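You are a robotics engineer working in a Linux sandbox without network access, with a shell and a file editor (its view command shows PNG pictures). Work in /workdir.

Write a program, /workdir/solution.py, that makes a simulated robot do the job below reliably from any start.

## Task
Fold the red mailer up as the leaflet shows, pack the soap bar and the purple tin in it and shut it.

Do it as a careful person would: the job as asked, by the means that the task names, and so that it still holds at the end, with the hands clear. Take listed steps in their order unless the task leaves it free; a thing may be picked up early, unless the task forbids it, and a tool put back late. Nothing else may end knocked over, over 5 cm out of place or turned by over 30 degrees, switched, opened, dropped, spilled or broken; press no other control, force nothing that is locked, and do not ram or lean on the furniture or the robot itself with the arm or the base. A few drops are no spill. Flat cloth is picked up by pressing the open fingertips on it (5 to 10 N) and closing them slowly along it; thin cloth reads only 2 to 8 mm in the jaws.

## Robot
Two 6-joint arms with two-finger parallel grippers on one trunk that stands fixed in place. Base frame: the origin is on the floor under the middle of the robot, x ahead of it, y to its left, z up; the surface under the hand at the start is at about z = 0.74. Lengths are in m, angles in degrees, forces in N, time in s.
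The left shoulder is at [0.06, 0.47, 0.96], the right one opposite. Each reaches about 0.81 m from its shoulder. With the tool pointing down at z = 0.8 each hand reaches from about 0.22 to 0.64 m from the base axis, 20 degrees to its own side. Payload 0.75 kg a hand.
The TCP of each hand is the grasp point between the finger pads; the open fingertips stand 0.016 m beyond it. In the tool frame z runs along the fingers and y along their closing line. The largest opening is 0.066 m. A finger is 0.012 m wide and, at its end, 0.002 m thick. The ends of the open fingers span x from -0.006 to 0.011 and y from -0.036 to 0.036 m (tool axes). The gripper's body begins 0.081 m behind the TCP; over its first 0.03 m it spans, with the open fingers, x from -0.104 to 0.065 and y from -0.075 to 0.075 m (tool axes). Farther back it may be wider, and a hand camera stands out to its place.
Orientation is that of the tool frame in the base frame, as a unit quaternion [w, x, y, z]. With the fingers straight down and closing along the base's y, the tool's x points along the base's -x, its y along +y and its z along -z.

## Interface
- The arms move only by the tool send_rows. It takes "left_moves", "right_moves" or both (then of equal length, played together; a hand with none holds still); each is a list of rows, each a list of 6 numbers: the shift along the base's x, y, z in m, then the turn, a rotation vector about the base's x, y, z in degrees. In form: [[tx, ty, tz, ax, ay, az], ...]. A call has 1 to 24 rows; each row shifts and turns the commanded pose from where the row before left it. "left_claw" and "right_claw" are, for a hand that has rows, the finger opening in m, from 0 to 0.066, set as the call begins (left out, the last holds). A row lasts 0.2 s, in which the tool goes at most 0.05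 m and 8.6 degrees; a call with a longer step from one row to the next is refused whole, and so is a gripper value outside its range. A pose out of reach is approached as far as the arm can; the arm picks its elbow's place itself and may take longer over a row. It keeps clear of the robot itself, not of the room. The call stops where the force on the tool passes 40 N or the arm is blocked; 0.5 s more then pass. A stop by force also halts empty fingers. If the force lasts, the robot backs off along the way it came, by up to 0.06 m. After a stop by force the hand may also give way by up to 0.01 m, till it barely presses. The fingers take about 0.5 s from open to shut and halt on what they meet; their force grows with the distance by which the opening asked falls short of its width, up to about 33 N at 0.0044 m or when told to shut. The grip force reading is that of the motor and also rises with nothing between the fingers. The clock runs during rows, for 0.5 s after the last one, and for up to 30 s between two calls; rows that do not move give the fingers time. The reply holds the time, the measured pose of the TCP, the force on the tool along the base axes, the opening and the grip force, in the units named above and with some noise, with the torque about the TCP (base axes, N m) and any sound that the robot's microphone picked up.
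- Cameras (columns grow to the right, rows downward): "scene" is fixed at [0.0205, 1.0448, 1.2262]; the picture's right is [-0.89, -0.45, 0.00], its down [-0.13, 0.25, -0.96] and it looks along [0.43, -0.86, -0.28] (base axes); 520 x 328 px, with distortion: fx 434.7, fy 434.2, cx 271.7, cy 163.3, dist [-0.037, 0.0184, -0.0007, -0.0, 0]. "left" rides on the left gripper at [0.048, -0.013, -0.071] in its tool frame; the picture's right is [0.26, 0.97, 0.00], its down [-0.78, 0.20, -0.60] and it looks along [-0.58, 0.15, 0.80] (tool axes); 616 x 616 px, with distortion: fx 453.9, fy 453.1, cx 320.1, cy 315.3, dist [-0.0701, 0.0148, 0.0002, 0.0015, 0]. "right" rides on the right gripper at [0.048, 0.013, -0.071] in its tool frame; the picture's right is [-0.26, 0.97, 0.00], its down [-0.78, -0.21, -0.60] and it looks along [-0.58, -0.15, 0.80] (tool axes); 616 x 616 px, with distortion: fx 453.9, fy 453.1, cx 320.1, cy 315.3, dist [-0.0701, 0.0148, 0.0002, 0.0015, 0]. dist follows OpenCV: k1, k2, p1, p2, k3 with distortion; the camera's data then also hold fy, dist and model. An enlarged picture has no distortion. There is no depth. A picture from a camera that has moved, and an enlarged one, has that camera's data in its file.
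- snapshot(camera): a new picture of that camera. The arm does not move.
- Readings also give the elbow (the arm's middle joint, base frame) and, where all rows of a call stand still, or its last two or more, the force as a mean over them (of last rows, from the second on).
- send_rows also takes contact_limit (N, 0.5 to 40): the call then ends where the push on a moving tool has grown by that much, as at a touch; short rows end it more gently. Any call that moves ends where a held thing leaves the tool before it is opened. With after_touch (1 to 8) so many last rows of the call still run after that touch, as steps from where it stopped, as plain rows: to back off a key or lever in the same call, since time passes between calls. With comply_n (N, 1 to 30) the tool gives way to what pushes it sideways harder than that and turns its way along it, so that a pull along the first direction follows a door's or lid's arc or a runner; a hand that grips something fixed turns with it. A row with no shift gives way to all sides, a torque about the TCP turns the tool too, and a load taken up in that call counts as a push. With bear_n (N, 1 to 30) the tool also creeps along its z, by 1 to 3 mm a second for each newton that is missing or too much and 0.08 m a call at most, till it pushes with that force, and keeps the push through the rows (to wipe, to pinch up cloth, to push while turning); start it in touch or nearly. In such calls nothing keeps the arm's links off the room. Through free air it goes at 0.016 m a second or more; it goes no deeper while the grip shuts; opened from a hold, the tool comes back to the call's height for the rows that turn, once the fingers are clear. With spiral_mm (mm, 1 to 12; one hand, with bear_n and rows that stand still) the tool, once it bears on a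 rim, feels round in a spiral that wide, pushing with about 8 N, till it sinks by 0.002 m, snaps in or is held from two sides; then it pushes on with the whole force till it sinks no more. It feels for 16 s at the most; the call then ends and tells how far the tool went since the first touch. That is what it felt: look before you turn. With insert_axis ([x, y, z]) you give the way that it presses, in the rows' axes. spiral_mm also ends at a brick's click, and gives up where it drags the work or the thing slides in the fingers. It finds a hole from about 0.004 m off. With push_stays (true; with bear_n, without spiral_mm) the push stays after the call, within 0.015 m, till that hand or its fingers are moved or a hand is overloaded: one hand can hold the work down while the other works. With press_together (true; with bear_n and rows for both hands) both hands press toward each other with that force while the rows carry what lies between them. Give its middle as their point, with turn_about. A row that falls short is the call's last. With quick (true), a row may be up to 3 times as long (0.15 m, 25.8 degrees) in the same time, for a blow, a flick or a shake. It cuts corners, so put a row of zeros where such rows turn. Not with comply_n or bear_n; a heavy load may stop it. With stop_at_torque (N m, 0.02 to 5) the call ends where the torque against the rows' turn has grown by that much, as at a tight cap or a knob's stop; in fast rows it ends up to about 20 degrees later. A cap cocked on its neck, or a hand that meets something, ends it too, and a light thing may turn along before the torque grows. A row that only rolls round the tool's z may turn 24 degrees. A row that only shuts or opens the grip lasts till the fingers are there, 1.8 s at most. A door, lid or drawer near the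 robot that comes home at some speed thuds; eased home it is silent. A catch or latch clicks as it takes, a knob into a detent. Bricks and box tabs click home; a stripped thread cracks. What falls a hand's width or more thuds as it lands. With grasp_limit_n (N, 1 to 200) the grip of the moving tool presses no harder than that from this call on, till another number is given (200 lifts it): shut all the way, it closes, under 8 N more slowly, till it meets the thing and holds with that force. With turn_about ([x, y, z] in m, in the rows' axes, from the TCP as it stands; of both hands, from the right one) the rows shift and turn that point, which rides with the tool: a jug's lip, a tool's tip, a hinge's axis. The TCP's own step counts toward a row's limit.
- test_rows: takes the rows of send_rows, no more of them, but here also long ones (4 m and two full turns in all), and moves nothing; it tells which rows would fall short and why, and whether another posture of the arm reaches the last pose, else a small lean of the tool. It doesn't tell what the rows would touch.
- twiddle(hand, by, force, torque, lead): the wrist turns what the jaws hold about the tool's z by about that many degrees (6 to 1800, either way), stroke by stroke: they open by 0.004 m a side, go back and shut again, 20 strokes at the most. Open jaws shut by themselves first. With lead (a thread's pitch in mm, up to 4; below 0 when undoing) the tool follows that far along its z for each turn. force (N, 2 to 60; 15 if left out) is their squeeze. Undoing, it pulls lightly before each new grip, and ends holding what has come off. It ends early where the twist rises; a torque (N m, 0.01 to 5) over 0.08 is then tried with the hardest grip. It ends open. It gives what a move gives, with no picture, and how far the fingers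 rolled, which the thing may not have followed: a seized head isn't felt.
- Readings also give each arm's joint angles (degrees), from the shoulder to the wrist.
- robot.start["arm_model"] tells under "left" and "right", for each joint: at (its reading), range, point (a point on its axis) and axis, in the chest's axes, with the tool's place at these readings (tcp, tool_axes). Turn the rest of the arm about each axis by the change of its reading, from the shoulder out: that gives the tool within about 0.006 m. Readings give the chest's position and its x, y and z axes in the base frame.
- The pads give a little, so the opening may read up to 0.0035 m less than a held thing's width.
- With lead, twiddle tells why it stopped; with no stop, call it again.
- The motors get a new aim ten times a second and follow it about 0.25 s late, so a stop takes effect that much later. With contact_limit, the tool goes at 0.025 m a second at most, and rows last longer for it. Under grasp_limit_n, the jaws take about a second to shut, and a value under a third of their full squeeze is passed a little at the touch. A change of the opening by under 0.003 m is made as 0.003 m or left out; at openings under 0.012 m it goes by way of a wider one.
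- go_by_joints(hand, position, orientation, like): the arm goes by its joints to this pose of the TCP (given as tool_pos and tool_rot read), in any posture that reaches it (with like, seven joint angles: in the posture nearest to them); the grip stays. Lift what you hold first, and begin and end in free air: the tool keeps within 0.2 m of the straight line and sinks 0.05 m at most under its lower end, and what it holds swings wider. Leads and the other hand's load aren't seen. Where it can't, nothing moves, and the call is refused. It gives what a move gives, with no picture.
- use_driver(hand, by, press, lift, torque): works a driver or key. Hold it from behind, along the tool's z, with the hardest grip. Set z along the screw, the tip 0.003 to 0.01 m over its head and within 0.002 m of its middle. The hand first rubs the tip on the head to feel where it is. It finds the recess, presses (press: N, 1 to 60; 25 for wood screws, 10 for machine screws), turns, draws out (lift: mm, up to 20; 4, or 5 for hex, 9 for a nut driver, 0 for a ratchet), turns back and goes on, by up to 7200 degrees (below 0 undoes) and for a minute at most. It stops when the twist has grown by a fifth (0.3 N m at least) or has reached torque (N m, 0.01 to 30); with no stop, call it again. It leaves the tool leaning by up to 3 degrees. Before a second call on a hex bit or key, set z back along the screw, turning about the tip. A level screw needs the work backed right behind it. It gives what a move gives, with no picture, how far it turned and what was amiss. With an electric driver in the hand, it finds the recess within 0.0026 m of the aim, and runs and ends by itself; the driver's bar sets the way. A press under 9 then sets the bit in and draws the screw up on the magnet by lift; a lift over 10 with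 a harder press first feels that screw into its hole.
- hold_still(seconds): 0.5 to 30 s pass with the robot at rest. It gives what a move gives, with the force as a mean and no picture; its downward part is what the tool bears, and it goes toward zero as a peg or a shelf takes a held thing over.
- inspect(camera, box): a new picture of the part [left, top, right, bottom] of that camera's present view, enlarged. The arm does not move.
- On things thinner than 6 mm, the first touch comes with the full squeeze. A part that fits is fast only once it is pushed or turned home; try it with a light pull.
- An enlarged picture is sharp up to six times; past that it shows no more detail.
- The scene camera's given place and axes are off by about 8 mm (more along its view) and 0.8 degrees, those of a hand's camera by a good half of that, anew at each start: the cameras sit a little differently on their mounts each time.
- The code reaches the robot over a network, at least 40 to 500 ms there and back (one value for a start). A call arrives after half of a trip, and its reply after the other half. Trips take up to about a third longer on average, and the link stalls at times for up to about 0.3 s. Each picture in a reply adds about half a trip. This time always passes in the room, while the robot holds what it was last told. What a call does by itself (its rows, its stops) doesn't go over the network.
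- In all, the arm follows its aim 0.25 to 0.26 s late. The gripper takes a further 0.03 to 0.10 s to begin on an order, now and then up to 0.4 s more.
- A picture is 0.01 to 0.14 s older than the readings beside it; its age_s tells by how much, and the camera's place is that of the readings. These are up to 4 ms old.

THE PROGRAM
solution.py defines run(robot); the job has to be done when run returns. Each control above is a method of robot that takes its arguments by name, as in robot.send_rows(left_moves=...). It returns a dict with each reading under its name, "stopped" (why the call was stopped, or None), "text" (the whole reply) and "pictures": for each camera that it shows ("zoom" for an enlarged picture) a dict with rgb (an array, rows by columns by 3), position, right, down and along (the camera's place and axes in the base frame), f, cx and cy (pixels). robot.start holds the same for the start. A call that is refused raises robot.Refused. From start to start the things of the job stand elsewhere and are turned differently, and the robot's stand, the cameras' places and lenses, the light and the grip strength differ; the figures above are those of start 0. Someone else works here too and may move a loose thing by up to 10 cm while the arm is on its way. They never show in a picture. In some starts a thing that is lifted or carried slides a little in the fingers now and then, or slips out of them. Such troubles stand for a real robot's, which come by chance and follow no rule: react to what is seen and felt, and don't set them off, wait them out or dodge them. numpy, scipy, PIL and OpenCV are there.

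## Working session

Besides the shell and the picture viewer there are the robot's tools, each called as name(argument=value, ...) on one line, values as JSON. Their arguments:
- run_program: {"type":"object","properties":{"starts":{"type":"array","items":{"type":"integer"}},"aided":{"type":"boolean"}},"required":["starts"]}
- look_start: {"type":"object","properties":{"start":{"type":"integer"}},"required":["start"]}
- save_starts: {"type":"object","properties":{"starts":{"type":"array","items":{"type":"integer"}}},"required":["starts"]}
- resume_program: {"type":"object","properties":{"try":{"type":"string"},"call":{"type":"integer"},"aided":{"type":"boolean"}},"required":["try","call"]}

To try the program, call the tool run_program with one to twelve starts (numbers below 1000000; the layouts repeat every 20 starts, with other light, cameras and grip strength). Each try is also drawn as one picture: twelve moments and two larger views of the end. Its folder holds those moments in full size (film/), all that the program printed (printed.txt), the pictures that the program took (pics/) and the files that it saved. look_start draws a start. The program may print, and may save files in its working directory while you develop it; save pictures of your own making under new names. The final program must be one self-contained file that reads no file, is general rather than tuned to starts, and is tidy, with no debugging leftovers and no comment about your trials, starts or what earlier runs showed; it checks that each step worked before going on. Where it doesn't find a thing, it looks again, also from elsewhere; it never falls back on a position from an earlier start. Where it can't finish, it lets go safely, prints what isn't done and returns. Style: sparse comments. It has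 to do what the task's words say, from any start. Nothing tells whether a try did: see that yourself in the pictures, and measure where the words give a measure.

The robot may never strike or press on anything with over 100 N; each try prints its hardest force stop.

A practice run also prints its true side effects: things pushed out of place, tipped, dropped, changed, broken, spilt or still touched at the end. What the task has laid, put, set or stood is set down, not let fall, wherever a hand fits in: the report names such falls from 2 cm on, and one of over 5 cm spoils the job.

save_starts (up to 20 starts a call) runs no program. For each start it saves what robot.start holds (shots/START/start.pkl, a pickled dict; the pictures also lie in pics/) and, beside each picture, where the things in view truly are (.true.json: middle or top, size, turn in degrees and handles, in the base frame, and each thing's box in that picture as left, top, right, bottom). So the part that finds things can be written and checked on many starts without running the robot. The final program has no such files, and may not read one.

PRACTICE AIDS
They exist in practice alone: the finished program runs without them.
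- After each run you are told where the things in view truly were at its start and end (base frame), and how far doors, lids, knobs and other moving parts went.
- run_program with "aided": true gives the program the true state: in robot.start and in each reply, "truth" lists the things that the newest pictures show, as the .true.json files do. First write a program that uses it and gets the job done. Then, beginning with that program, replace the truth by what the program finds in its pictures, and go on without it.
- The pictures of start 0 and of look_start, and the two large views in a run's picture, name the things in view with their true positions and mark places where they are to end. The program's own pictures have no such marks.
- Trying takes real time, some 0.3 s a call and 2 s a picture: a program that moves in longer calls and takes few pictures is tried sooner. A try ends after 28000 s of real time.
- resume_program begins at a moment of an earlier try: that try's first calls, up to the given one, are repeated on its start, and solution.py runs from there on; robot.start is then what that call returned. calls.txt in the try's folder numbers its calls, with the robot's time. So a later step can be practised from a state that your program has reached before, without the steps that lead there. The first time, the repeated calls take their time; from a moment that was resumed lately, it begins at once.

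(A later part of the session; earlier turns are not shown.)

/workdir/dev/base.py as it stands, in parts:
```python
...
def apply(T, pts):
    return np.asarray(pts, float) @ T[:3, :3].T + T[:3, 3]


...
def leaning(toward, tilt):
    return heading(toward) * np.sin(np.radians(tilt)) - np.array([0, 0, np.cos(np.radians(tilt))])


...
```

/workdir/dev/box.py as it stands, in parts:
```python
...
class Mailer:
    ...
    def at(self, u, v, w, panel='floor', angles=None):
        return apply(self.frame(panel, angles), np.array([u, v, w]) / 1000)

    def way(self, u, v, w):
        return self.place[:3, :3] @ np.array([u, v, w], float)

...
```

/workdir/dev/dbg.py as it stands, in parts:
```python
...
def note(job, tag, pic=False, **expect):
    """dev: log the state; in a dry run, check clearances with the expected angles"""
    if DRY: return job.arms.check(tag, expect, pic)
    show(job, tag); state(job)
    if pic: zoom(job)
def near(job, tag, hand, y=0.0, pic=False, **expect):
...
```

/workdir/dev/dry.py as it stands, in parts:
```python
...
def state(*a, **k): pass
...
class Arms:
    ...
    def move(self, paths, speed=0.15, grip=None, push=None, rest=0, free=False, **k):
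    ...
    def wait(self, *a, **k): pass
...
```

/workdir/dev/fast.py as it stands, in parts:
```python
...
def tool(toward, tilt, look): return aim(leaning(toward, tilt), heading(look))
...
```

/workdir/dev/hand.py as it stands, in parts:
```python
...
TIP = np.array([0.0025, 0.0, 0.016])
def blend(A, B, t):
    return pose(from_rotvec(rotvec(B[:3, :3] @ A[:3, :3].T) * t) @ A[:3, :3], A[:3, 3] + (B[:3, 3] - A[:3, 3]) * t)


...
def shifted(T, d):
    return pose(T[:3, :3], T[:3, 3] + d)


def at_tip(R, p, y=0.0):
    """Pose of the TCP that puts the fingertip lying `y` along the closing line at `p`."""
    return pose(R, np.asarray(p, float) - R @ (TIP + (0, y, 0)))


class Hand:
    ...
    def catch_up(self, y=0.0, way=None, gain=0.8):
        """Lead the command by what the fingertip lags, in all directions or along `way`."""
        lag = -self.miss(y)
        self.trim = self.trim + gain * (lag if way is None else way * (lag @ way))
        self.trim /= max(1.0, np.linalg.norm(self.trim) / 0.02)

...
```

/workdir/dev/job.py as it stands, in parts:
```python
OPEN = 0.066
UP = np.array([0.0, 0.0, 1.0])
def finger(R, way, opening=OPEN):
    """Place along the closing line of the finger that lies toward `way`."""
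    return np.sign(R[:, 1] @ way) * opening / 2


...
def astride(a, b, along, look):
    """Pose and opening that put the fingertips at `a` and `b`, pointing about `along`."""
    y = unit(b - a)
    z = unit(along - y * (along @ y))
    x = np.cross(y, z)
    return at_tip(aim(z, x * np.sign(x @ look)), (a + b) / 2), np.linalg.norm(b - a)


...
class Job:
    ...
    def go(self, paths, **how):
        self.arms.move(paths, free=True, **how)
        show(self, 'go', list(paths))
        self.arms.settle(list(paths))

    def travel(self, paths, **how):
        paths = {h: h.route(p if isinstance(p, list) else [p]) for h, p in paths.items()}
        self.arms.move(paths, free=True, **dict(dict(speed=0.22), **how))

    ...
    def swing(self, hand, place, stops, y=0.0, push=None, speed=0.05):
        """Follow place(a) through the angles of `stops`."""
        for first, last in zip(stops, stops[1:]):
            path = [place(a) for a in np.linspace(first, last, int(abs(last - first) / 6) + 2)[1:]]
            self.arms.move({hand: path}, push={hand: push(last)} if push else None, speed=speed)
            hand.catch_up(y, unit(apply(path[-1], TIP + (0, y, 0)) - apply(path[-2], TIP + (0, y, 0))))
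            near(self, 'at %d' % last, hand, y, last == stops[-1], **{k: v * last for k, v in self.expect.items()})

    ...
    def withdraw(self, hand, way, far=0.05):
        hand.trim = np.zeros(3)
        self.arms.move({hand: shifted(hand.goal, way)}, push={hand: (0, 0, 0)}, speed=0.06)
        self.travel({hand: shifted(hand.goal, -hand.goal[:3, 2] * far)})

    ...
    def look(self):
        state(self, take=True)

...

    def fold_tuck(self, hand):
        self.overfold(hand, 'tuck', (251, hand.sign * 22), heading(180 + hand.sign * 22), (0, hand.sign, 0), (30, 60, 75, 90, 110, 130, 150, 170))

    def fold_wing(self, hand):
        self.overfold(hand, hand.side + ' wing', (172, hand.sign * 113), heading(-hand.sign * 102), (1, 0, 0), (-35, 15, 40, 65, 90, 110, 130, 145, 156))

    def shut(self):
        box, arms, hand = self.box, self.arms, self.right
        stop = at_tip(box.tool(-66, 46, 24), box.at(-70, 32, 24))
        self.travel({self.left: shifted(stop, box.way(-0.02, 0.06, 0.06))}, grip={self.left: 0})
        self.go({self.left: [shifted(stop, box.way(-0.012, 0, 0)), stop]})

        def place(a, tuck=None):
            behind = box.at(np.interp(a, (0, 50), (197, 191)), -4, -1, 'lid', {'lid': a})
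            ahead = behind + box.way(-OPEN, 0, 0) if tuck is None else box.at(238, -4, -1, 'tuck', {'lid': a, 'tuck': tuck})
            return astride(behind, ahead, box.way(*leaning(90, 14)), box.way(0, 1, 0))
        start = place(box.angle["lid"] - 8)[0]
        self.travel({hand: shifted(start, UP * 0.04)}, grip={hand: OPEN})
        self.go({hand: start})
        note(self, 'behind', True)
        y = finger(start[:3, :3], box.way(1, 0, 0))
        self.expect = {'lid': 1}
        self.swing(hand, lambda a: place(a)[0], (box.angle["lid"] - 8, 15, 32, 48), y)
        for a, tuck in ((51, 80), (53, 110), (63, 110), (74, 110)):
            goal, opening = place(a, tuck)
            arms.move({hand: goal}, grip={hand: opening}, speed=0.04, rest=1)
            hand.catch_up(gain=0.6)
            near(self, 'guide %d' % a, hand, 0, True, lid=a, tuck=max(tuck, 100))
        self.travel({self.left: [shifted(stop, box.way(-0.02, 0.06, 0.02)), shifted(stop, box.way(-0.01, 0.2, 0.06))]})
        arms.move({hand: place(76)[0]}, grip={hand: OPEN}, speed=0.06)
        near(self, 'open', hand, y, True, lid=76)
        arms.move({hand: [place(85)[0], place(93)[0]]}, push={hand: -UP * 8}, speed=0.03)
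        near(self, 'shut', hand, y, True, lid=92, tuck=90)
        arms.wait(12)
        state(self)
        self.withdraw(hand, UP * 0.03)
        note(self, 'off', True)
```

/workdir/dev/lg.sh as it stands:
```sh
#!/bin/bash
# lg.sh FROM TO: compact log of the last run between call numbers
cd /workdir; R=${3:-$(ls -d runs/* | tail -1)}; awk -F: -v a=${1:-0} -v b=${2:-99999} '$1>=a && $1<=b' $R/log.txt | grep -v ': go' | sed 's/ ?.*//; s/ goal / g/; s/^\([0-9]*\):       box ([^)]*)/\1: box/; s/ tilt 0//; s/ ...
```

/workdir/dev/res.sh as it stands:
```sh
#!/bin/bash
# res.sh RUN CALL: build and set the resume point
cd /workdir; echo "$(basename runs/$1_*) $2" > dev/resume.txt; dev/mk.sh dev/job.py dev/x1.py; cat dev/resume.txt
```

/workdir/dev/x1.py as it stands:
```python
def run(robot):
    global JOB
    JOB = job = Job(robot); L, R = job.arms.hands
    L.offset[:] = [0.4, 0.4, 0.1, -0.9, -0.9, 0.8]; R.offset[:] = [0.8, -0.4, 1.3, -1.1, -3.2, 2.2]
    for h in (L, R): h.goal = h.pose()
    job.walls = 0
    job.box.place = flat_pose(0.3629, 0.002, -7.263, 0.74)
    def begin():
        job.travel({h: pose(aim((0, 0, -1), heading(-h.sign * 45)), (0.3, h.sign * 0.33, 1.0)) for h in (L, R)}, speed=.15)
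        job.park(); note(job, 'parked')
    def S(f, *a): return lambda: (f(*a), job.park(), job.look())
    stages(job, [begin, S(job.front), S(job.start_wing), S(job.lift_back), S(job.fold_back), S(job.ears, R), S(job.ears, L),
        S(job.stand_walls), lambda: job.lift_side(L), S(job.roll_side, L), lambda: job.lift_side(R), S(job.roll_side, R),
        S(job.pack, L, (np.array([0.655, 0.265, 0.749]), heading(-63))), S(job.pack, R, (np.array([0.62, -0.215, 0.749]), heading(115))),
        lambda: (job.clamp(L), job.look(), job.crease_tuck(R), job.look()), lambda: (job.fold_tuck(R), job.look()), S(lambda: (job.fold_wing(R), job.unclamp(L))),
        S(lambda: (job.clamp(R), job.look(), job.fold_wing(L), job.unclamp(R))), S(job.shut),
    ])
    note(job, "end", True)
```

```bash
cd /workdir; cat > dev/l2.sh <<'E'
#!/bin/bash
# compact log without the finished walls
W=400 /workdir/dev/lg.sh "$@" | sed -E 's/ [FB]=(8[89]|90)//g; s/ [lr][FB]e=(89|9[0-4])//g; s/ [lr]O=(89|90)//g; s/ [lr]T=8[01]//g; s/ [lr]I=(9[89]|100)//g' | cut -c1-${W:-170}
E
chmod +x dev/l2.sh; dev/l2.sh 609 900
```

```text
609: lean 18
611: astride | r (268 -176 10) e(1 1 3) F(-14 -6 10) w66.1 
612: box -7.0 moved (-0 -0) 0.0
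614: held | r (272 -175 8) e(4 2 1) F(-5 -3 3) w44.0 
615: box -7.0 moved (-0 -0) 0.0
621: low | r (5 -26 16) e(0 1 0) F(2 4 5) w43.4 
622: box -6.6 moved (0 -0) 0.4
624: down | r (5 -29 6) e(-0 -2 -4) F(1 -0 6) w41.4 
625: box -6.6 moved (0 -0) 0.4
627: off | r (-21 -24 111) e(-1 3 1) F(-0 0 -2) w49.3 
628: box -6.9 moved (-0 -1) 0.1
631: box -7.0 moved (-0 -1) 0.0
631: ==== checkpoint after stage 13
634: clamp | l (-25 84 43) e(2 -1 -1) F(-2 2 4) w8.7 
635: box -6.9 moved (1 1) 0.1
636: box -6.9 moved (1 1) 0.1
642: astride | l (-25 83 43) e(3 -2 -1) F(-3 2 5) w8.7 
643: box -6.8 moved (0 -1) 0.1
647: at 35 r (41.3 -52.3 184.8) g(45 -54 185) F (2 2 -2) w2 box (3 0) 0.8 lid=2 tuck=28 
649: at 70 r (35.7 -52.8 172.7) g(38 -54 173) F (-2 -0 2) w2 box (3 -1) 1.0 tuck=65 
651: at 105 r (37.3 -52.0 156.2) g(40 -54 156) F (-3 -3 1) w2 box (4 -1) 1.1 lid=-2 tuck=100 
654: box -5.6 moved (4 -1) 1.3 tilt 1 lid=-2 tuck=100
655: back | l (-23 82 43) e(4 -2 -1) F(0 -1 3) w8.7 
656: box -5.8 moved (4 -1) 1.1 tuck=59
658: off | l (-23 82 43) e(4 -2 -1) F(1 0 4) w8.7 
659: box -6.2 moved (3 -1) 0.7 tuck=59
661: box -6.2 moved (3 -1) 0.7 tuck=59
661: ==== checkpoint after stage 14
665: behind | l (-25 84 43) e(4 -2 -1) F(1 0 3) w8.7 
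666: box -6.2 moved (-0 0) -0.0 tuck=59
669: at 60 r (46.3 -21.9 184.3) g(45 -22 181) F (4 5 -0) w38 tuck=59 
671: at 75 r (41.0 -21.4 176.7) g(41 -22 173) F (4 4 1) w38 tuck=68 
673: at 90 r (37.3 -21.2 164.4) g(39 -22 163) F (-0 1 4) w38 lid=2 tuck=86 
676: at 110 r (38.1 -21.0 149.0) g(40 -22 150) F (-1 0 5) w38 lid=2 tuck=110 
678: at 130 r (42.7 -21.5 139.0) g(43 -22 138) F (-0 2 4) w31 lid=2 tuck=130 
680: at 150 r (49.3 -21.6 129.8) g(47 -22 129) F (-5 -4 4) w22 tuck=150 
682: at 170 r (54.9 -21.2 124.8) g(53 -22 124) F (-2 -1 3) w10 tuck=169 
685: box -6.2 moved (-0 0) -0.0 lid=-2 tuck=169
687: back 135 r (44.4 -22.6 139.1) g(44 -22 136) F (4 5 -0) w29 tuck=131 
689: back 110 r (41.7 -22.2 152.9) g(40 -22 150) F (1 -0 -2) w38 tuck=106 
691: back 80 r (42.0 -21.8 173.4) g(40 -22 169) F (0 0 -2) w37 tuck=102 
692: off | l (-25 83 43) e(4 -2 -1) F(1 0 4) w8.7 
693: box -6.2 moved (-0 0) -0.0 tuck=102
695: box -6.2 moved (-0 0) -0.0 tuck=102
695: ==== checkpoint after stage 15
698: behind | l (-25 83 43) e(4 -2 -1) F(-1 -0 4) w8.7 | r (97 -106 120) e(1 -0 1) F(-3 -1 1) w37.2 
699: box -6.2 moved (0 0) -0.0 tuck=102
702: at 15 r (68.7 -111.8 120.5) g(67 -112 119) F (3 1 -3) w37 box (-1 -0) -0.2 rW=11 
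704: at 40 r (55.7 -107.6 121.2) g(52 -106 120) F (3 -1 -3) w37 box (-1 -0) -0.3 B=91 rW=22 
706: at 65 r (44.4 -95.1 121.8) g(42 -94 120) F (5 -3 -2) w37 box (-1 -0) -0.3 lid=7 rW=46 
708: at 90 r (38.2 -78.2 119.3) g(38 -78 120) F (-2 -3 3) w37 box (-1 -0) -0.8 lid=6 tuck=102 rW=91 
711: at 110 r (37.1 -65.6 117.6) g(39 -66 120) F (-1 -4 2) w37 box (-1 -0) -0.8 lid=4 tuck=102 rW=115 
713: at 130 r (40.7 -53.8 118.7) g(42 -55 120) F (-2 -5 2) w30 tuck=102 rW=132 
715: at 145 r (44.7 -47.7 118.7) g(45 -48 120) F (-3 -5 3) w24 tuck=102 rW=144 
717: at 156 r (47.5 -44.1 119.1) g(48 -45 120) F (-2 -3 1) w16 tuck=102 rW=158 
720: box -6.0 moved (0 0) 0.2 tilt 1 tuck=102 rW=158
722: back 135 r (42.9 -51.9 119.1) g(43 -52 120) F (3 2 -3) w28 box (-0 1) 0.2 tuck=102 rW=136 
724: back 110 r (39.1 -65.6 120.8) g(39 -66 120) F (3 2 -3) w36 box (-0 1) 0.2 tuck=102 rW=111 
726: back 80 r (39.8 -83.7 121.2) g(39 -85 120) F (2 1 -3) w39 box (-0 1) 0.2 tuck=102 rW=95 
727: off | l (-25 84 43) e(5 -2 -1) F(-0 0 4) w8.7 | r (39 -143 133) e(-1 1 1) F(2 1 -3) w39.2 
728: box -6.3 moved (-0 1) -0.0 rW=94
733: box -6.0 moved (-0 1) 0.2 rW=94
733: ==== checkpoint after stage 16
739: clamp | r (-27 -85 45) e(0 0 1) F(1 2 0) w8.7 
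740: box -6.3 moved (0 0) -0.3 tuck=102 rT=82 rW=94
741: box -6.3 moved (0 0) -0.3 tuck=102 rT=82 rW=94
743: behind | l (95 106 119) e(-0 -0 -1) F(-3 2 1) w37.5 | r (-26 -86 45) e(0 -1 1) F(0 1 0) w8.7 
744: box -6.2 moved (-0 -1) 0.1 rT=82 rW=94
747: at 15 l (67.8 114.0 119.4) g(65 112 119) F (4 1 -3) w38 box (-1 -1) 0.7 B=91 lW=6 rT=82 rW=94 
749: at 40 l (55.1 109.0 120.7) g(51 106 120) F (5 2 -2) w38 box (-1 -1) 0.8 lW=18 rT=82 rW=94 
751: at 65 l (44.2 96.5 119.8) g(41 94 120) F (5 3 -2) w37 box (-3 -0) 2.1 lW=30 rT=82 rW=94 
753: at 90 l (38.0 79.1 121.3) g(37 78 120) F (-2 5 1) w37 box (-2 -1) 1.3 tilt 2 lid=9 lW=78 rT=82 rW=94 
756: at 110 l (35.5 63.9 117.8) g(38 66 120) F (-3 4 3) w38 box (-2 -1) 1.3 lid=4 tuck=102 lW=114 rW=94 
758: at 130 l (38.0 52.5 117.5) g(41 55 120) F (-4 4 2) w30 box (-0 -2) 0.3 tuck=102 lW=131 rW=94 
760: at 145 l (42.9 45.9 118.4) g(44 48 120) F (-3 3 1) w24 box (-0 -3) 0.3 tuck=102 lW=145 rW=94 
762: at 156 l (46.8 44.3 120.2) g(47 45 120) F (-3 3 2) w16 box (-0 -3) 0.3 tuck=102 lW=157 rW=94 
765: box -6.0 moved (0 -4) 0.3 tuck=102 lW=156 rW=94
767: back 135 l (42.7 52.3 119.7) g(42 52 120) F (3 -1 -4) w28 box (0 -3) 0.3 tuck=102 lW=132 rW=94 
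769: back 110 l (38.8 65.5 120.0) g(38 66 120) F (4 -1 -3) w36 box (0 -3) 0.3 tuck=102 lW=107 rW=94 
771: back 80 l (37.9 84.7 120.3) g(38 85 120) F (3 -1 -2) w39 box (-0 -3) 0.3 tuck=102 lW=94 rW=94 
772: off | l (39 143 132) e(1 -0 -1) F(3 0 -3) w39.2 | r (-26 -88 46) e(1 -3 2) F(0 1 -0) w8.7 
773: box -6.2 moved (0 -3) 0.1 lW=94 rW=94
778: box -6.0 moved (-0 -3) 0.3 lW=94 rW=94
778: ==== checkpoint after stage 17
786: behind | l (-69 32 24) e(1 -0 -0) F(-1 2 1) w0.0 | r (38 -4 145) e(1 -0 2) F(-2 -2 -0) w65.5 
787: box -6.3 moved (-0 0) -0.3 tuck=102 lW=94 rW=94
790: at 15 r (37.4 -4.7 145.1) g(34 -4 140) F (6 6 -1) w66 box (-4 -1) -1.2 B=91 lid=8 tuck=102 lW=94 rW=94 
792: at 32 r (13.7 -3.8 136.3) g(11 -4 129) F (4 4 2) w66 box (-5 -1) -2.0 B=91 lid=24 tuck=102 lW=94 rW=94 
794: at 48 r (-8.0 -2.7 119.2) g(-6 -4 113) F (4 3 1) w66 box (-5 -1) -2.0 B=91 lid=42 tuck=102 lW=94 rW=94 
797: guide 51 r (-35.8 -3.4 105.0) g(-28 -4 109) F (0 -1 4) w39 box (-11 -5) -7.4 F=91 B=91 lid=50 tuck=102 lW=93 rW=94 
800: guide 53 r (-28.5 -1.6 105.6) g(-25 -4 102) F (2 5 0) w31 box (-10 -5) -8.4 F=91 B=91 lid=46 tuck=118 lW=93 rW=94 
803: guide 63 r (-35.3 -1.4 87.2) g(-31 -4 88) F (-1 3 4) w32 box (-9 -5) -8.0 F=91 lid=59 tuck=122 lW=93 rW=94 
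806: guide 74 r (-35.7 -4.6 68.7) g(-36 -4 71) F (-0 2 3) w32 box (-6 -8) -7.8 F=91 B=91 lid=72 tuck=124 lW=93 rW=94 
810: open r (-17.8 -3.8 85.0) g(-25 -4 79) F (-0 -4 7) w66 box (-19 -7) -8.0 B=91 lid=62 tuck=101 lW=93 rW=94 
813: shut r (-15.8 -0.3 84.0) g(-28 -4 55) F (-2 -12 34) w66 box (-19 -3) -7.8 F=86 lid=65 tuck=94 lW=93 rW=94 
816: box -13.8 moved (-19 -3) -7.8 F=85 lid=67 tuck=92 lW=93 rW=94
818: off | l (-80 234 87) e(-0 2 3) F(1 -0 -1) w0.0 | r (-59 -14 135) e(2 2 2) F(1 4 -1) w65.5 
819: box -14.8 moved (-33 -4) -8.8 B=91 lid=39 tuck=97 lW=93 rW=94
822: box -15.0 moved (-33 -4) -9.0 lW=93 rW=94
822: ==== checkpoint after stage 18
822: end 
823: box -15.0 moved (0 0) -0.0 lW=93 rW=94
```

```bash
cd /workdir; cat dev/mont.py; ls runs/044_start1/pics/*zoom.png | tail -10 | head -9 > /tmp/f; python3 dev/mont.py 3 500 $(cat /tmp/f)
```

```text
import sys,cv2,numpy as np,glob
def mont(ims,out,n=4,w=480,labels=None):
    L=[]
    for i,im in enumerate(ims):
        if isinstance(im,str):
            lab=im.split('/')[-1][:-4]; im=cv2.imread(im)
        else: lab=str(i) if labels is None else labels[i]
        h=int(im.shape[0]*w/im.shape[1]); im=cv2.resize(im,(w,h),interpolation=cv2.INTER_AREA if w<im.shape[1] else cv2.INTER_CUBIC)
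        cv2.putText(im,lab,(4,16),0,0.5,(0,255,0),1); L.append(im)
    rows=[]
    for i in range(0,len(L),n):
        r=L[i:i+n]; H=max(x.shape[0] for x in r)
        r=[np.vstack([x,np.zeros((H-x.shape[0],w,3),np.uint8)]) for x in r]
        r+= [np.zeros((H,w,3),np.uint8)]*(n-len(r))
        rows.append(np.hstack(r))
    cv2.imwrite(out,np.vstack(rows))
if __name__=='__main__':
    mont(sys.argv[3:],'/workdir/pics/a.png',int(sys.argv[1]),int(sys.argv[2]))
```

View /workdir/pics/a.png

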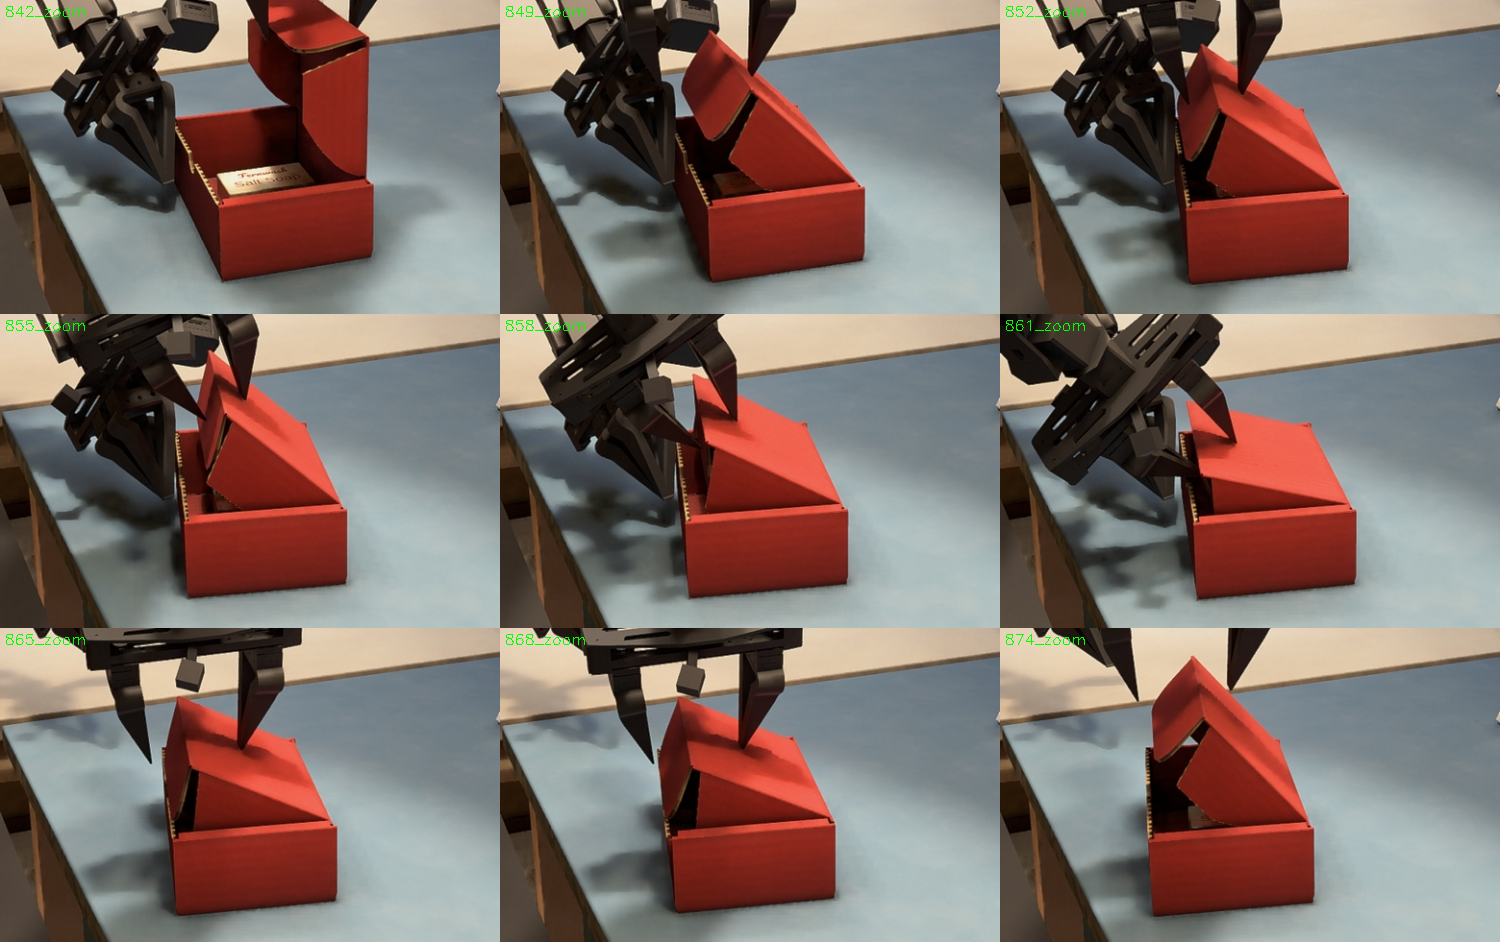

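```bash
cd /workdir; python3 - <<'E'
s=open('dev/job.py').read()
a=s.index("    def shut(self):")
s=s[:a]+'''    def shut(self):
        box, arms, hand = self.box, self.arms, self.right
        stop = at_tip(box.tool(-66, 46, 24), box.at(-68, 26, 24))
        self.travel({self.left: shifted(stop, box.way(-0.02, 0.06, 0.06))}, grip={self.left: 0})
        self.go({self.left: [shifted(stop, box.way(-0.012, 0, 0)), stop]})

        def place(a, tuck=None, opening=OPEN):
            behind = box.at(np.interp(a, (0, 50), (197, 193)), 2, -1, 'lid', {'lid': a})
            ahead = behind + box.way(-opening, 0, 0) if tuck is None else box.at(236, 2, -1, 'tuck', {'lid': a, 'tuck': tuck})
            return astride(behind, ahead, box.way(*leaning(90, 14)), box.way(0, 1, 0))
        start = place(box.angle['lid'] - 8)[0]
        self.travel({hand: shifted(start, UP * 0.04)}, grip={hand: OPEN})
        self.go({hand: start})
        note(self, 'behind', True)
        y = finger(start[:3, :3], box.way(1, 0, 0))
        self.expect = {'lid': 1}
        self.swing(hand, lambda a: place(a)[0], (box.angle['lid'] - 8, 15, 32, 48), y)
        for a, opening in ((50, 0.057), (51, 0.048)):
            arms.move({hand: place(a, None, opening)[0]}, grip={hand: opening}, speed=0.04)
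        for a, tuck in ((52, 85), (54, 104), (65, 104), (77, 104)):
            goal, opening = place(a, tuck)
            arms.move({hand: goal}, grip={hand: opening}, push={hand: -UP * (a - 50) / 9}, speed=0.04, rest=1)
            hand.catch_up(gain=0.6)
            near(self, 'guide %d' % a, hand, 0, True, lid=a, tuck=max(tuck, 100))
        y *= opening / OPEN
        arms.move({hand: [at_tip(blend(goal, start, t)[:3, :3], apply(place(77 + 4 * t, None, opening)[0], TIP + (0, y, 0)), y) for t in np.arange(1, 6) / 5]}, speed=0.06)
        near(self, 'upright', hand, y, True, lid=81)
        for a, force in ((87, 6), (92, 12)):
            arms.move({hand: place(a, None, opening)[0]}, push={hand: -UP * force}, speed=0.03, rest=1)
            near(self, 'shut', hand, y, True, lid=a, tuck=90)
        arms.wait(12)
        state(self)
        self.withdraw(hand, UP * 0.03)
        note(self, 'off', True)
        self.travel({self.left: [shifted(stop, box.way(-0.02, 0.06, 0.02)), shifted(stop, box.way(-0.01, 0.2, 0.06))]})
        arms.wait(15)
        note(self, 'later', True)
'''
open('dev/job.py','w').write(s)
E
python3 dev/dry.py dev/job.py dev/x1.py 18 | cut -c1-200; dev/res.sh 044 778
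```

```text
behind           l box -3 f-1-F@0.7; r box 5 f+1-tuck@1.0; r plat 18 block-p@0.0 | q [51, 42, 58, 8, 69, -34]
at 15            l box -3 f-1-F@0.3; r box 1 f-1-lid@1.0 | q [54, 38, 65, 7, 65, -31]
at 32            l box -3 f-1-F@0.5; r box 0 f-1-lid@1.0 | q [56, 36, 70, 7, 61, -29]
at 48            l box -3 f-1-F@0.5; r box -0 f-1-lid@1.0; hands 22 rail-f+1@1.0 | q [58, 35, 74, 7, 58, -28]
guide 52         l box -3 f-1-F@0.3; r box -1 f-1-lid@0.3; hands 25 rail-f+1@0.3 | q [58, 36, 75, 4, 56, -27]
guide 54         l box -3 f-1-F@0.3; r box -1 f-1-lid@0.3; hands 25 rail-f+1@1.0 | q [63, 33, 82, -12, 47, -15]
guide 65         l box -3 f-1-F@0.5; r box -1 f+1-tuck@0.5; hands 14 rail-f+1@1.0 | q [68, 33, 88, -32, 40, 3]
guide 77         l box -3 f-1-F@0.3; r box -1 f+1-tuck@0.7; hands 11 rail-block@1.0 | q [73, 36, 94, -59, 38, 28]
upright          l box -3 f-1-F@0.1; r box -1 f-1-lid@0.9; hands 12 rail-rail@0.1 | q [59, 38, 78, 7, 51, -28]
shut             l box -3 f-1-F@1.0; r box -1 f-1-lid@1.0; hands 18 rail-f+1@1.0 | q [59, 39, 79, 7, 50, -28]
shut             l box -3 f-1-F@1.0; r box -1 f-1-lid@1.0; hands 16 rail-rail@1.0 | q [59, 39, 79, 7, 49, -28]
off              l box -3 f-1-F@0.1; r box 9 f-1-lid@0.1; hands 18 rail-f+1@0.1 | q [59, 31, 78, 7, 59, -27]
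later            l box 2 f-1-F@0.1 | q [22, 9, 147, 102, 35, -56]
end               | q [32, 0, 116, 10, 59, -63] [32, 0, 116, 10, 59, -63]
044_start1 778
```

resume_program(try="runs/044_start1", call=778, aided=true)

```text
start 1: the program ran to its end; ended at 958 s after 53 calls; force stops 0; side effects: none; picture: runs/045_start1/film.png
truly, at the start (base frame, m): red mailer middle [0.363, 0.002, 0.741], turned -97.0 degrees; soap bar middle [0.655, 0.265, 0.749], turned -63.0 degrees; red mailer inside top [0.367, 0.001, 0.743], turned -97.0 degrees; purple tin middle [0.62, -0.215, 0.749], turned 115.0 degrees; red mailer right outer wall middle [0.348, -0.113, 0.741], turned to -0.0 degrees (shut 90.0, open 0.0); red mailer right wall top middle [0.345, -0.144, 0.741], turned to 0.0 degrees (shut 90.0, open 0.0); red mailer right front ear middle [0.27, -0.096, 0.741], turned to -0.0 degrees (shut 90.0, open 0.0); red mailer right inner wall middle [0.341, -0.174, 0.741], turned to 0.0 degrees (shut 90.0, open 0.0); red mailer right back ear middle [0.429, -0.116, 0.741], turned to 0.0 degrees (shut 90.0, open 0.0); red mailer front wall middle [0.282, 0.012, 0.741], turned to 0.0 degrees (shut 90.0, open 0.0); red mailer back wall middle [0.444, -0.008, 0.741], turned to -0.0 degrees (shut 90.0, open 0.0); red mailer right lid wing middle [0.512, -0.115, 0.741], turned to 0.0 degrees (shut 90.0, open 0.0); red mailer lid middle [0.523, -0.018, 0.741], turned to -0.0 degrees (shut 90.0, open 0.0); red mailer left outer wall middle [0.378, 0.117, 0.741], turned to -0.0 degrees (shut 90.0, open 0.0); red mailer left front ear middle [0.297, 0.12, 0.741], turned to -0.0 degrees (shut 90.0, open 0.0); red mailer left back ear middle [0.456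, 0.1, 0.741], turned to 0.0 degrees (shut 90.0, open 0.0)
truly, at the end (base frame, m): red mailer middle [0.376, -0.015, 0.741], turned -101.0 degrees; soap bar middle [0.39, 0.01, 0.752], turned -10.0 degrees; red mailer inside top [0.38, -0.016, 0.743], turned -101.0 degrees; purple tin middle [0.373, -0.046, 0.752], turned 169.0 degrees; red mailer right wall top middle [0.36, -0.099, 0.797], turned to 81.1 degrees (shut 90.0, open 0.0); orange salt slab middle [0.33, -0.384, 0.753], turned -94.0 degrees; red mailer right lid wing middle [0.358, -0.089, 0.797], turned to 94.3 degrees (shut 90.0, open 0.0); red mailer right outer wall middle [0.36, -0.102, 0.769], turned to 89.6 degrees (shut 90.0, open 0.0); red mailer right inner wall middle [0.361, -0.095, 0.771], turned to 98.1 degrees (shut 90.0, open 0.0); red mailer right back ear middle [0.39, -0.105, 0.767], turned to 89.5 degrees (shut 90.0, open 0.0); pink salt slab middle [0.42, -0.386, 0.753], turned -94.0 degrees; red mailer left wall top middle [0.392, 0.068, 0.797], turned to 80.6 degrees (shut 90.0, open 0.0); red mailer left lid wing middle [0.387, 0.06, 0.797], turned to 93.4 degrees (shut 90.0, open 0.0); red mailer left outer wall middle [0.393, 0.071, 0.769], turned to 89.6 degrees (shut 90.0, open 0.0); red mailer left inner wall middle [0.392, 0.065, 0.771], turned to 98.6 degrees (shut 90.0, open 0.0); red mailer lid middle [0.38, -0.016, 0.815], turned to 67.8 degrees (shut 90.0, open 0.0)
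truly, parts that move: red mailer right outer wall turns from 90 (shut) to 0 (open) degrees: -0 at the start, -0 to 90.4 on the way, 89.6 at the end; red mailer right wall top turns from 90 (shut) to 0 (open) degrees: 0 at the start, 0 to 81.5 on the way, 81.1 at the end; red mailer right front ear turns from 90 (shut) to 0 (open) degrees: -0 at the start, -0 to -0 on the way, -0 at the end; red mailer right inner wall turns from 90 (shut) to 0 (open) degrees: 0 at the start, 0 to 99.4 on the way, 98.1 at the end; red mailer right back ear turns from 90 (shut) to 0 (open) degrees: 0 at the start, 0 to 90 on the way, 89.5 at the end; red mailer front wall turns from 90 (shut) to 0 (open) degrees: 0 at the start, 0 to 90.8 on the way, 89.4 at the end; red mailer back wall turns from 90 (shut) to 0 (open) degrees: -0 at the start, -0 to 91.5 on the way, 91.2 at the end; red mailer right lid wing turns from 90 (shut) to 0 (open) degrees: 0 at the start, -0.3 to 158.1 on the way, 94.3 at the end
```

```bash
cd /workdir; dev/l2.sh 778 900; ls runs/045_start1/pics/*zoom.png | tail -10 | head -9 > /tmp/f; python3 dev/mont.py 3 500 $(cat /tmp/f)
```

```text
785: behind | l (-67 26 24) e(1 -0 -0) F(-2 2 1) w0.0 | r (38 2 146) e(2 -0 3) F(1 3 -1) w65.5 
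786: box -6.3 moved (-0 0) -0.3 tuck=102 lW=94 rW=94
789: at 15 r (38.3 0.7 144.6) g(34 2 141) F (5 5 1) w66 box (-2 -0) -0.5 B=91 lid=9 tuck=102 lW=94 rW=94 
791: at 32 r (12.8 1.2 136.2) g(11 2 130) F (5 3 1) w66 box (-2 -1) -1.1 B=91 lid=26 tuck=102 lW=94 rW=94 
793: at 48 r (-10.0 2.5 118.7) g(-7 2 115) F (4 4 0) w66 box (-2 -1) -1.1 B=91 lid=44 tuck=102 lW=94 rW=94 
798: guide 52 r (-34.2 2.6 109.0) g(-28 2 108) F (4 4 -0) w35 box (-6 -4) -4.9 F=91 B=91 lid=49 tuck=102 lW=93 rW=94 
801: guide 54 r (-31.0 2.9 103.9) g(-27 2 103) F (2 4 0) w31 box (-6 -4) -4.9 F=91 B=91 lid=50 tuck=107 lW=93 rW=94 
804: guide 65 r (-39.2 3.6 81.8) g(-34 2 87) F (-1 1 3) w30 box (-6 -4) -5.0 F=91 lid=66 tuck=110 lW=93 rW=94 
807: guide 77 r (-39.6 0.1 63.3) g(-39 2 67) F (0 2 3) w31 box (-3 -6) -5.0 F=91 lid=77 tuck=111 lW=93 rW=94 
810: upright r (-26.3 1.5 71.5) g(-29 2 72) F (-2 -4 1) w30 box (-2 -5) -5.0 F=91 lid=80 tuck=101 lW=93 rW=94 
813: shut r (-28.2 -1.5 58.2) g(-30 2 63) F (1 1 3) w30 box (-3 -6) -4.9 B=91 lid=89 tuck=101 lW=93 rW=94 
816: shut r (-28.2 -1.9 54.2) g(-30 2 56) F (-1 -5 22) w30 box (-3 -6) -4.9 B=92 lid=92 tuck=101 lW=93 rW=94 
819: box -11.2 moved (-3 -6) -5.2 B=92 lid=92 tuck=101 lW=93 rW=94
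821: off | l (-66 26 21) e(2 0 -3) F(0 1 1) w0.0 | r (-43 -10 136) e(2 0 2) F(2 3 -0) w30.5 
822: box -11.2 moved (-3 -6) -5.2 B=91 lid=68 tuck=103 lW=93 rW=94
825: later | l (-79 226 86) e(-1 0 2) F(2 -1 -2) w0.0 | r (-42 -11 141) e(3 -1 6) F(1 2 -1) w30.5 
826: box -10.8 moved (-3 -6) -4.8 B=91 lid=68 tuck=103 lW=93 rW=94
829: box -11.0 moved (-2 -6) -5.0 lW=93 rW=94
829: ==== checkpoint after stage 18
829: end 
830: box -11.0 moved (0 0) -0.0 lW=93 rW=94
```

View /workdir/pics/a.png

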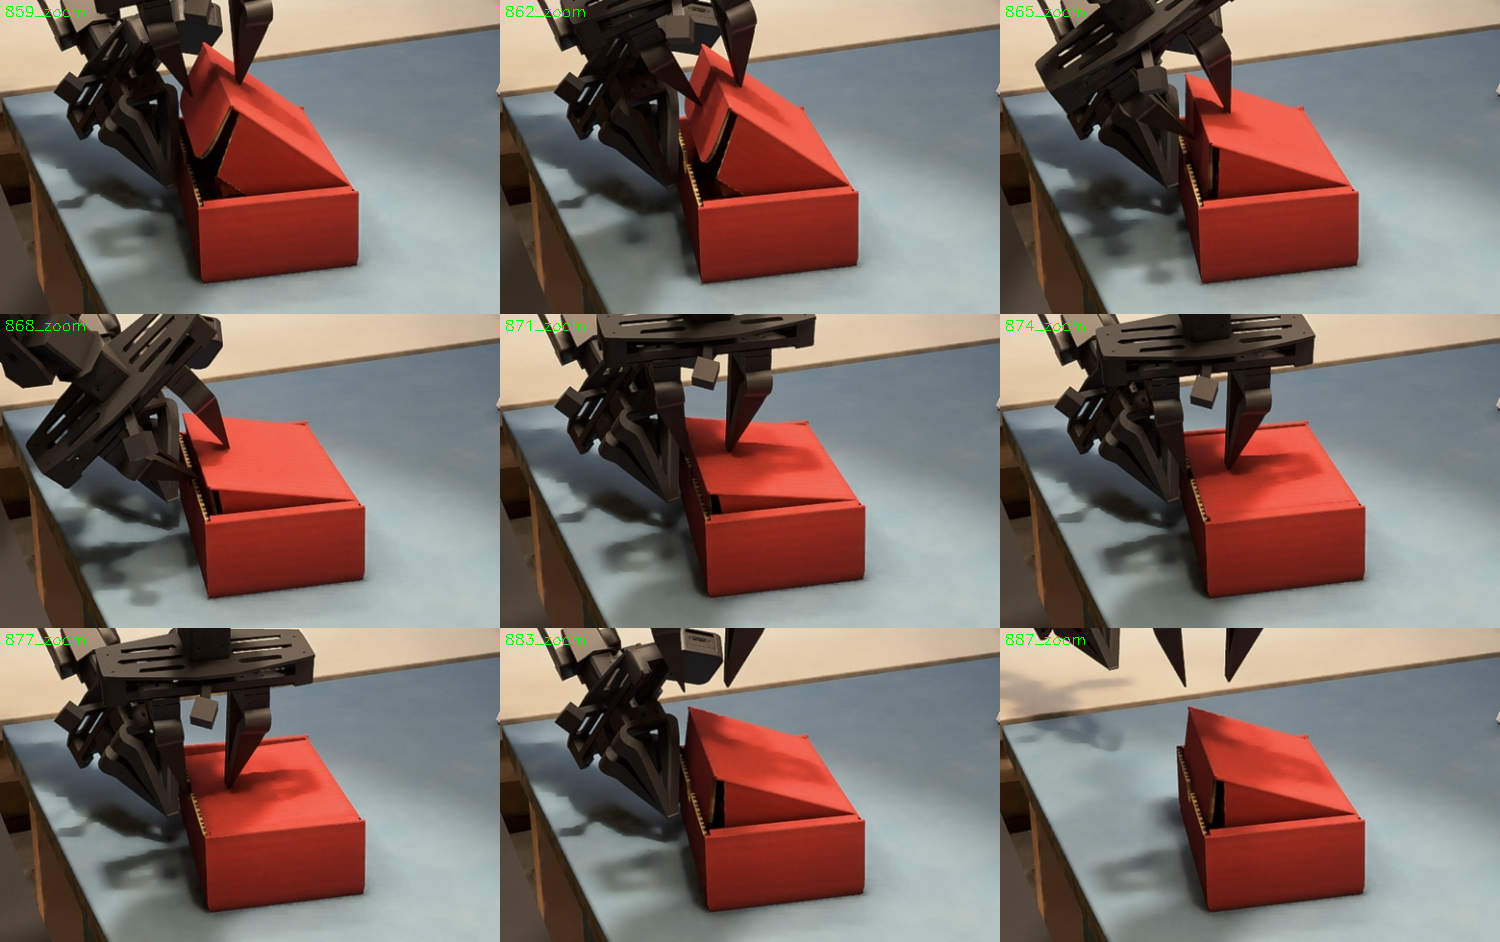

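```bash
cd /workdir; python3 - <<'E'
s=open('dev/job.py').read()
s=s.replace('''        self.swing(hand, lambda a: place(a)[0], (box.angle['lid'] - 8, 15, 32, 48), y)
        for a, opening in ((50, 0.057), (51, 0.048)):
            arms.move({hand: place(a, None, opening)[0]}, grip={hand: opening}, speed=0.04)
        for a, tuck in ((52, 85), (54, 104), (65, 104), (77, 104)):
''','''        self.swing(hand, lambda a: place(a)[0], (box.angle['lid'] - 8, 15, 32, 42), y)
        goal, opening = place(48, 25)
        for width in np.linspace(OPEN, opening, 4):
            arms.move({hand: shifted(goal, -goal[:3, 1] * np.sign(y) * (width - opening) / 2)}, grip={hand: width}, speed=0.06)
        near(self, 'astride', hand, 0, True, lid=48)
        for a, tuck in ((50, 55), (51, 80), (53, 100), (65, 102), (77, 100)):
''').replace("lid=a, tuck=max(tuck, 100))","lid=a, tuck=max(tuck, 59))")
a=s.index("    def fold_tuck"); b=s.index("    def fold_wing")
s=s[:a]+s[b:]
open('dev/job.py','w').write(s)
s=open('dev/x1.py').read()
s=s.replace("lambda: (job.fold_tuck(R), job.look())","lambda: None")
open('dev/x1.py','w').write(s)
E
python3 dev/dry.py dev/job.py dev/x1.py 16 behind astride guide "at 42" | cut -c1-200; dev/res.sh 044 661
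```

```text
behind           l box -5 f-1-lO@0.0; r box 8 f+1-rW@1.0 | q [22, 39, 109, 108, 65, -144]
behind           l box 8 f-1-lW@1.0; r box -5 f+1-rO@0.1; r plat 18 block-p@0.1 | q [20, 49, 86, 90, 73, -129]
behind           l box -3 f-1-F@0.7; r box 8 f+1-rO@0.0; r plat 18 block-p@0.0 | q [51, 42, 58, 8, 69, -34]
at 42            l box -9 rail-tuck@1.0; r box -0 f-1-lid@1.0; hands 26 rail-f+1@1.0 | q [58, 35, 73, 7, 59, -28]
astride          l box -8 rail-tuck@0.1; r box -4 f-1-lid@0.7; hands 28 rail-f+1@0.1 | q [46, 50, 52, 36, 85, -37]
guide 50         l box -4 rail-tuck@0.3; r box -1 f-1-lid@0.3 | q [52, 42, 64, 21, 71, -36]
guide 51         l box -3 f-1-F@0.3; r box -1 f-1-lid@0.3 | q [57, 37, 72, 8, 59, -29]
guide 53         l box -3 f-1-F@0.3; r box -2 f+1-tuck@0.3; hands 27 rail-f+1@1.0 | q [61, 34, 80, -7, 49, -19]
guide 65         l box -3 f-1-F@0.3; r box -1 f+1-tuck@0.3; hands 14 rail-f+1@1.0 | q [67, 33, 88, -30, 40, 1]
guide 77         l box -3 f-1-F@0.5; r box -1 f+1-tuck@0.5; hands 11 rail-rail@1.0 | q [72, 35, 93, -54, 38, 24]
044_start1 661
```

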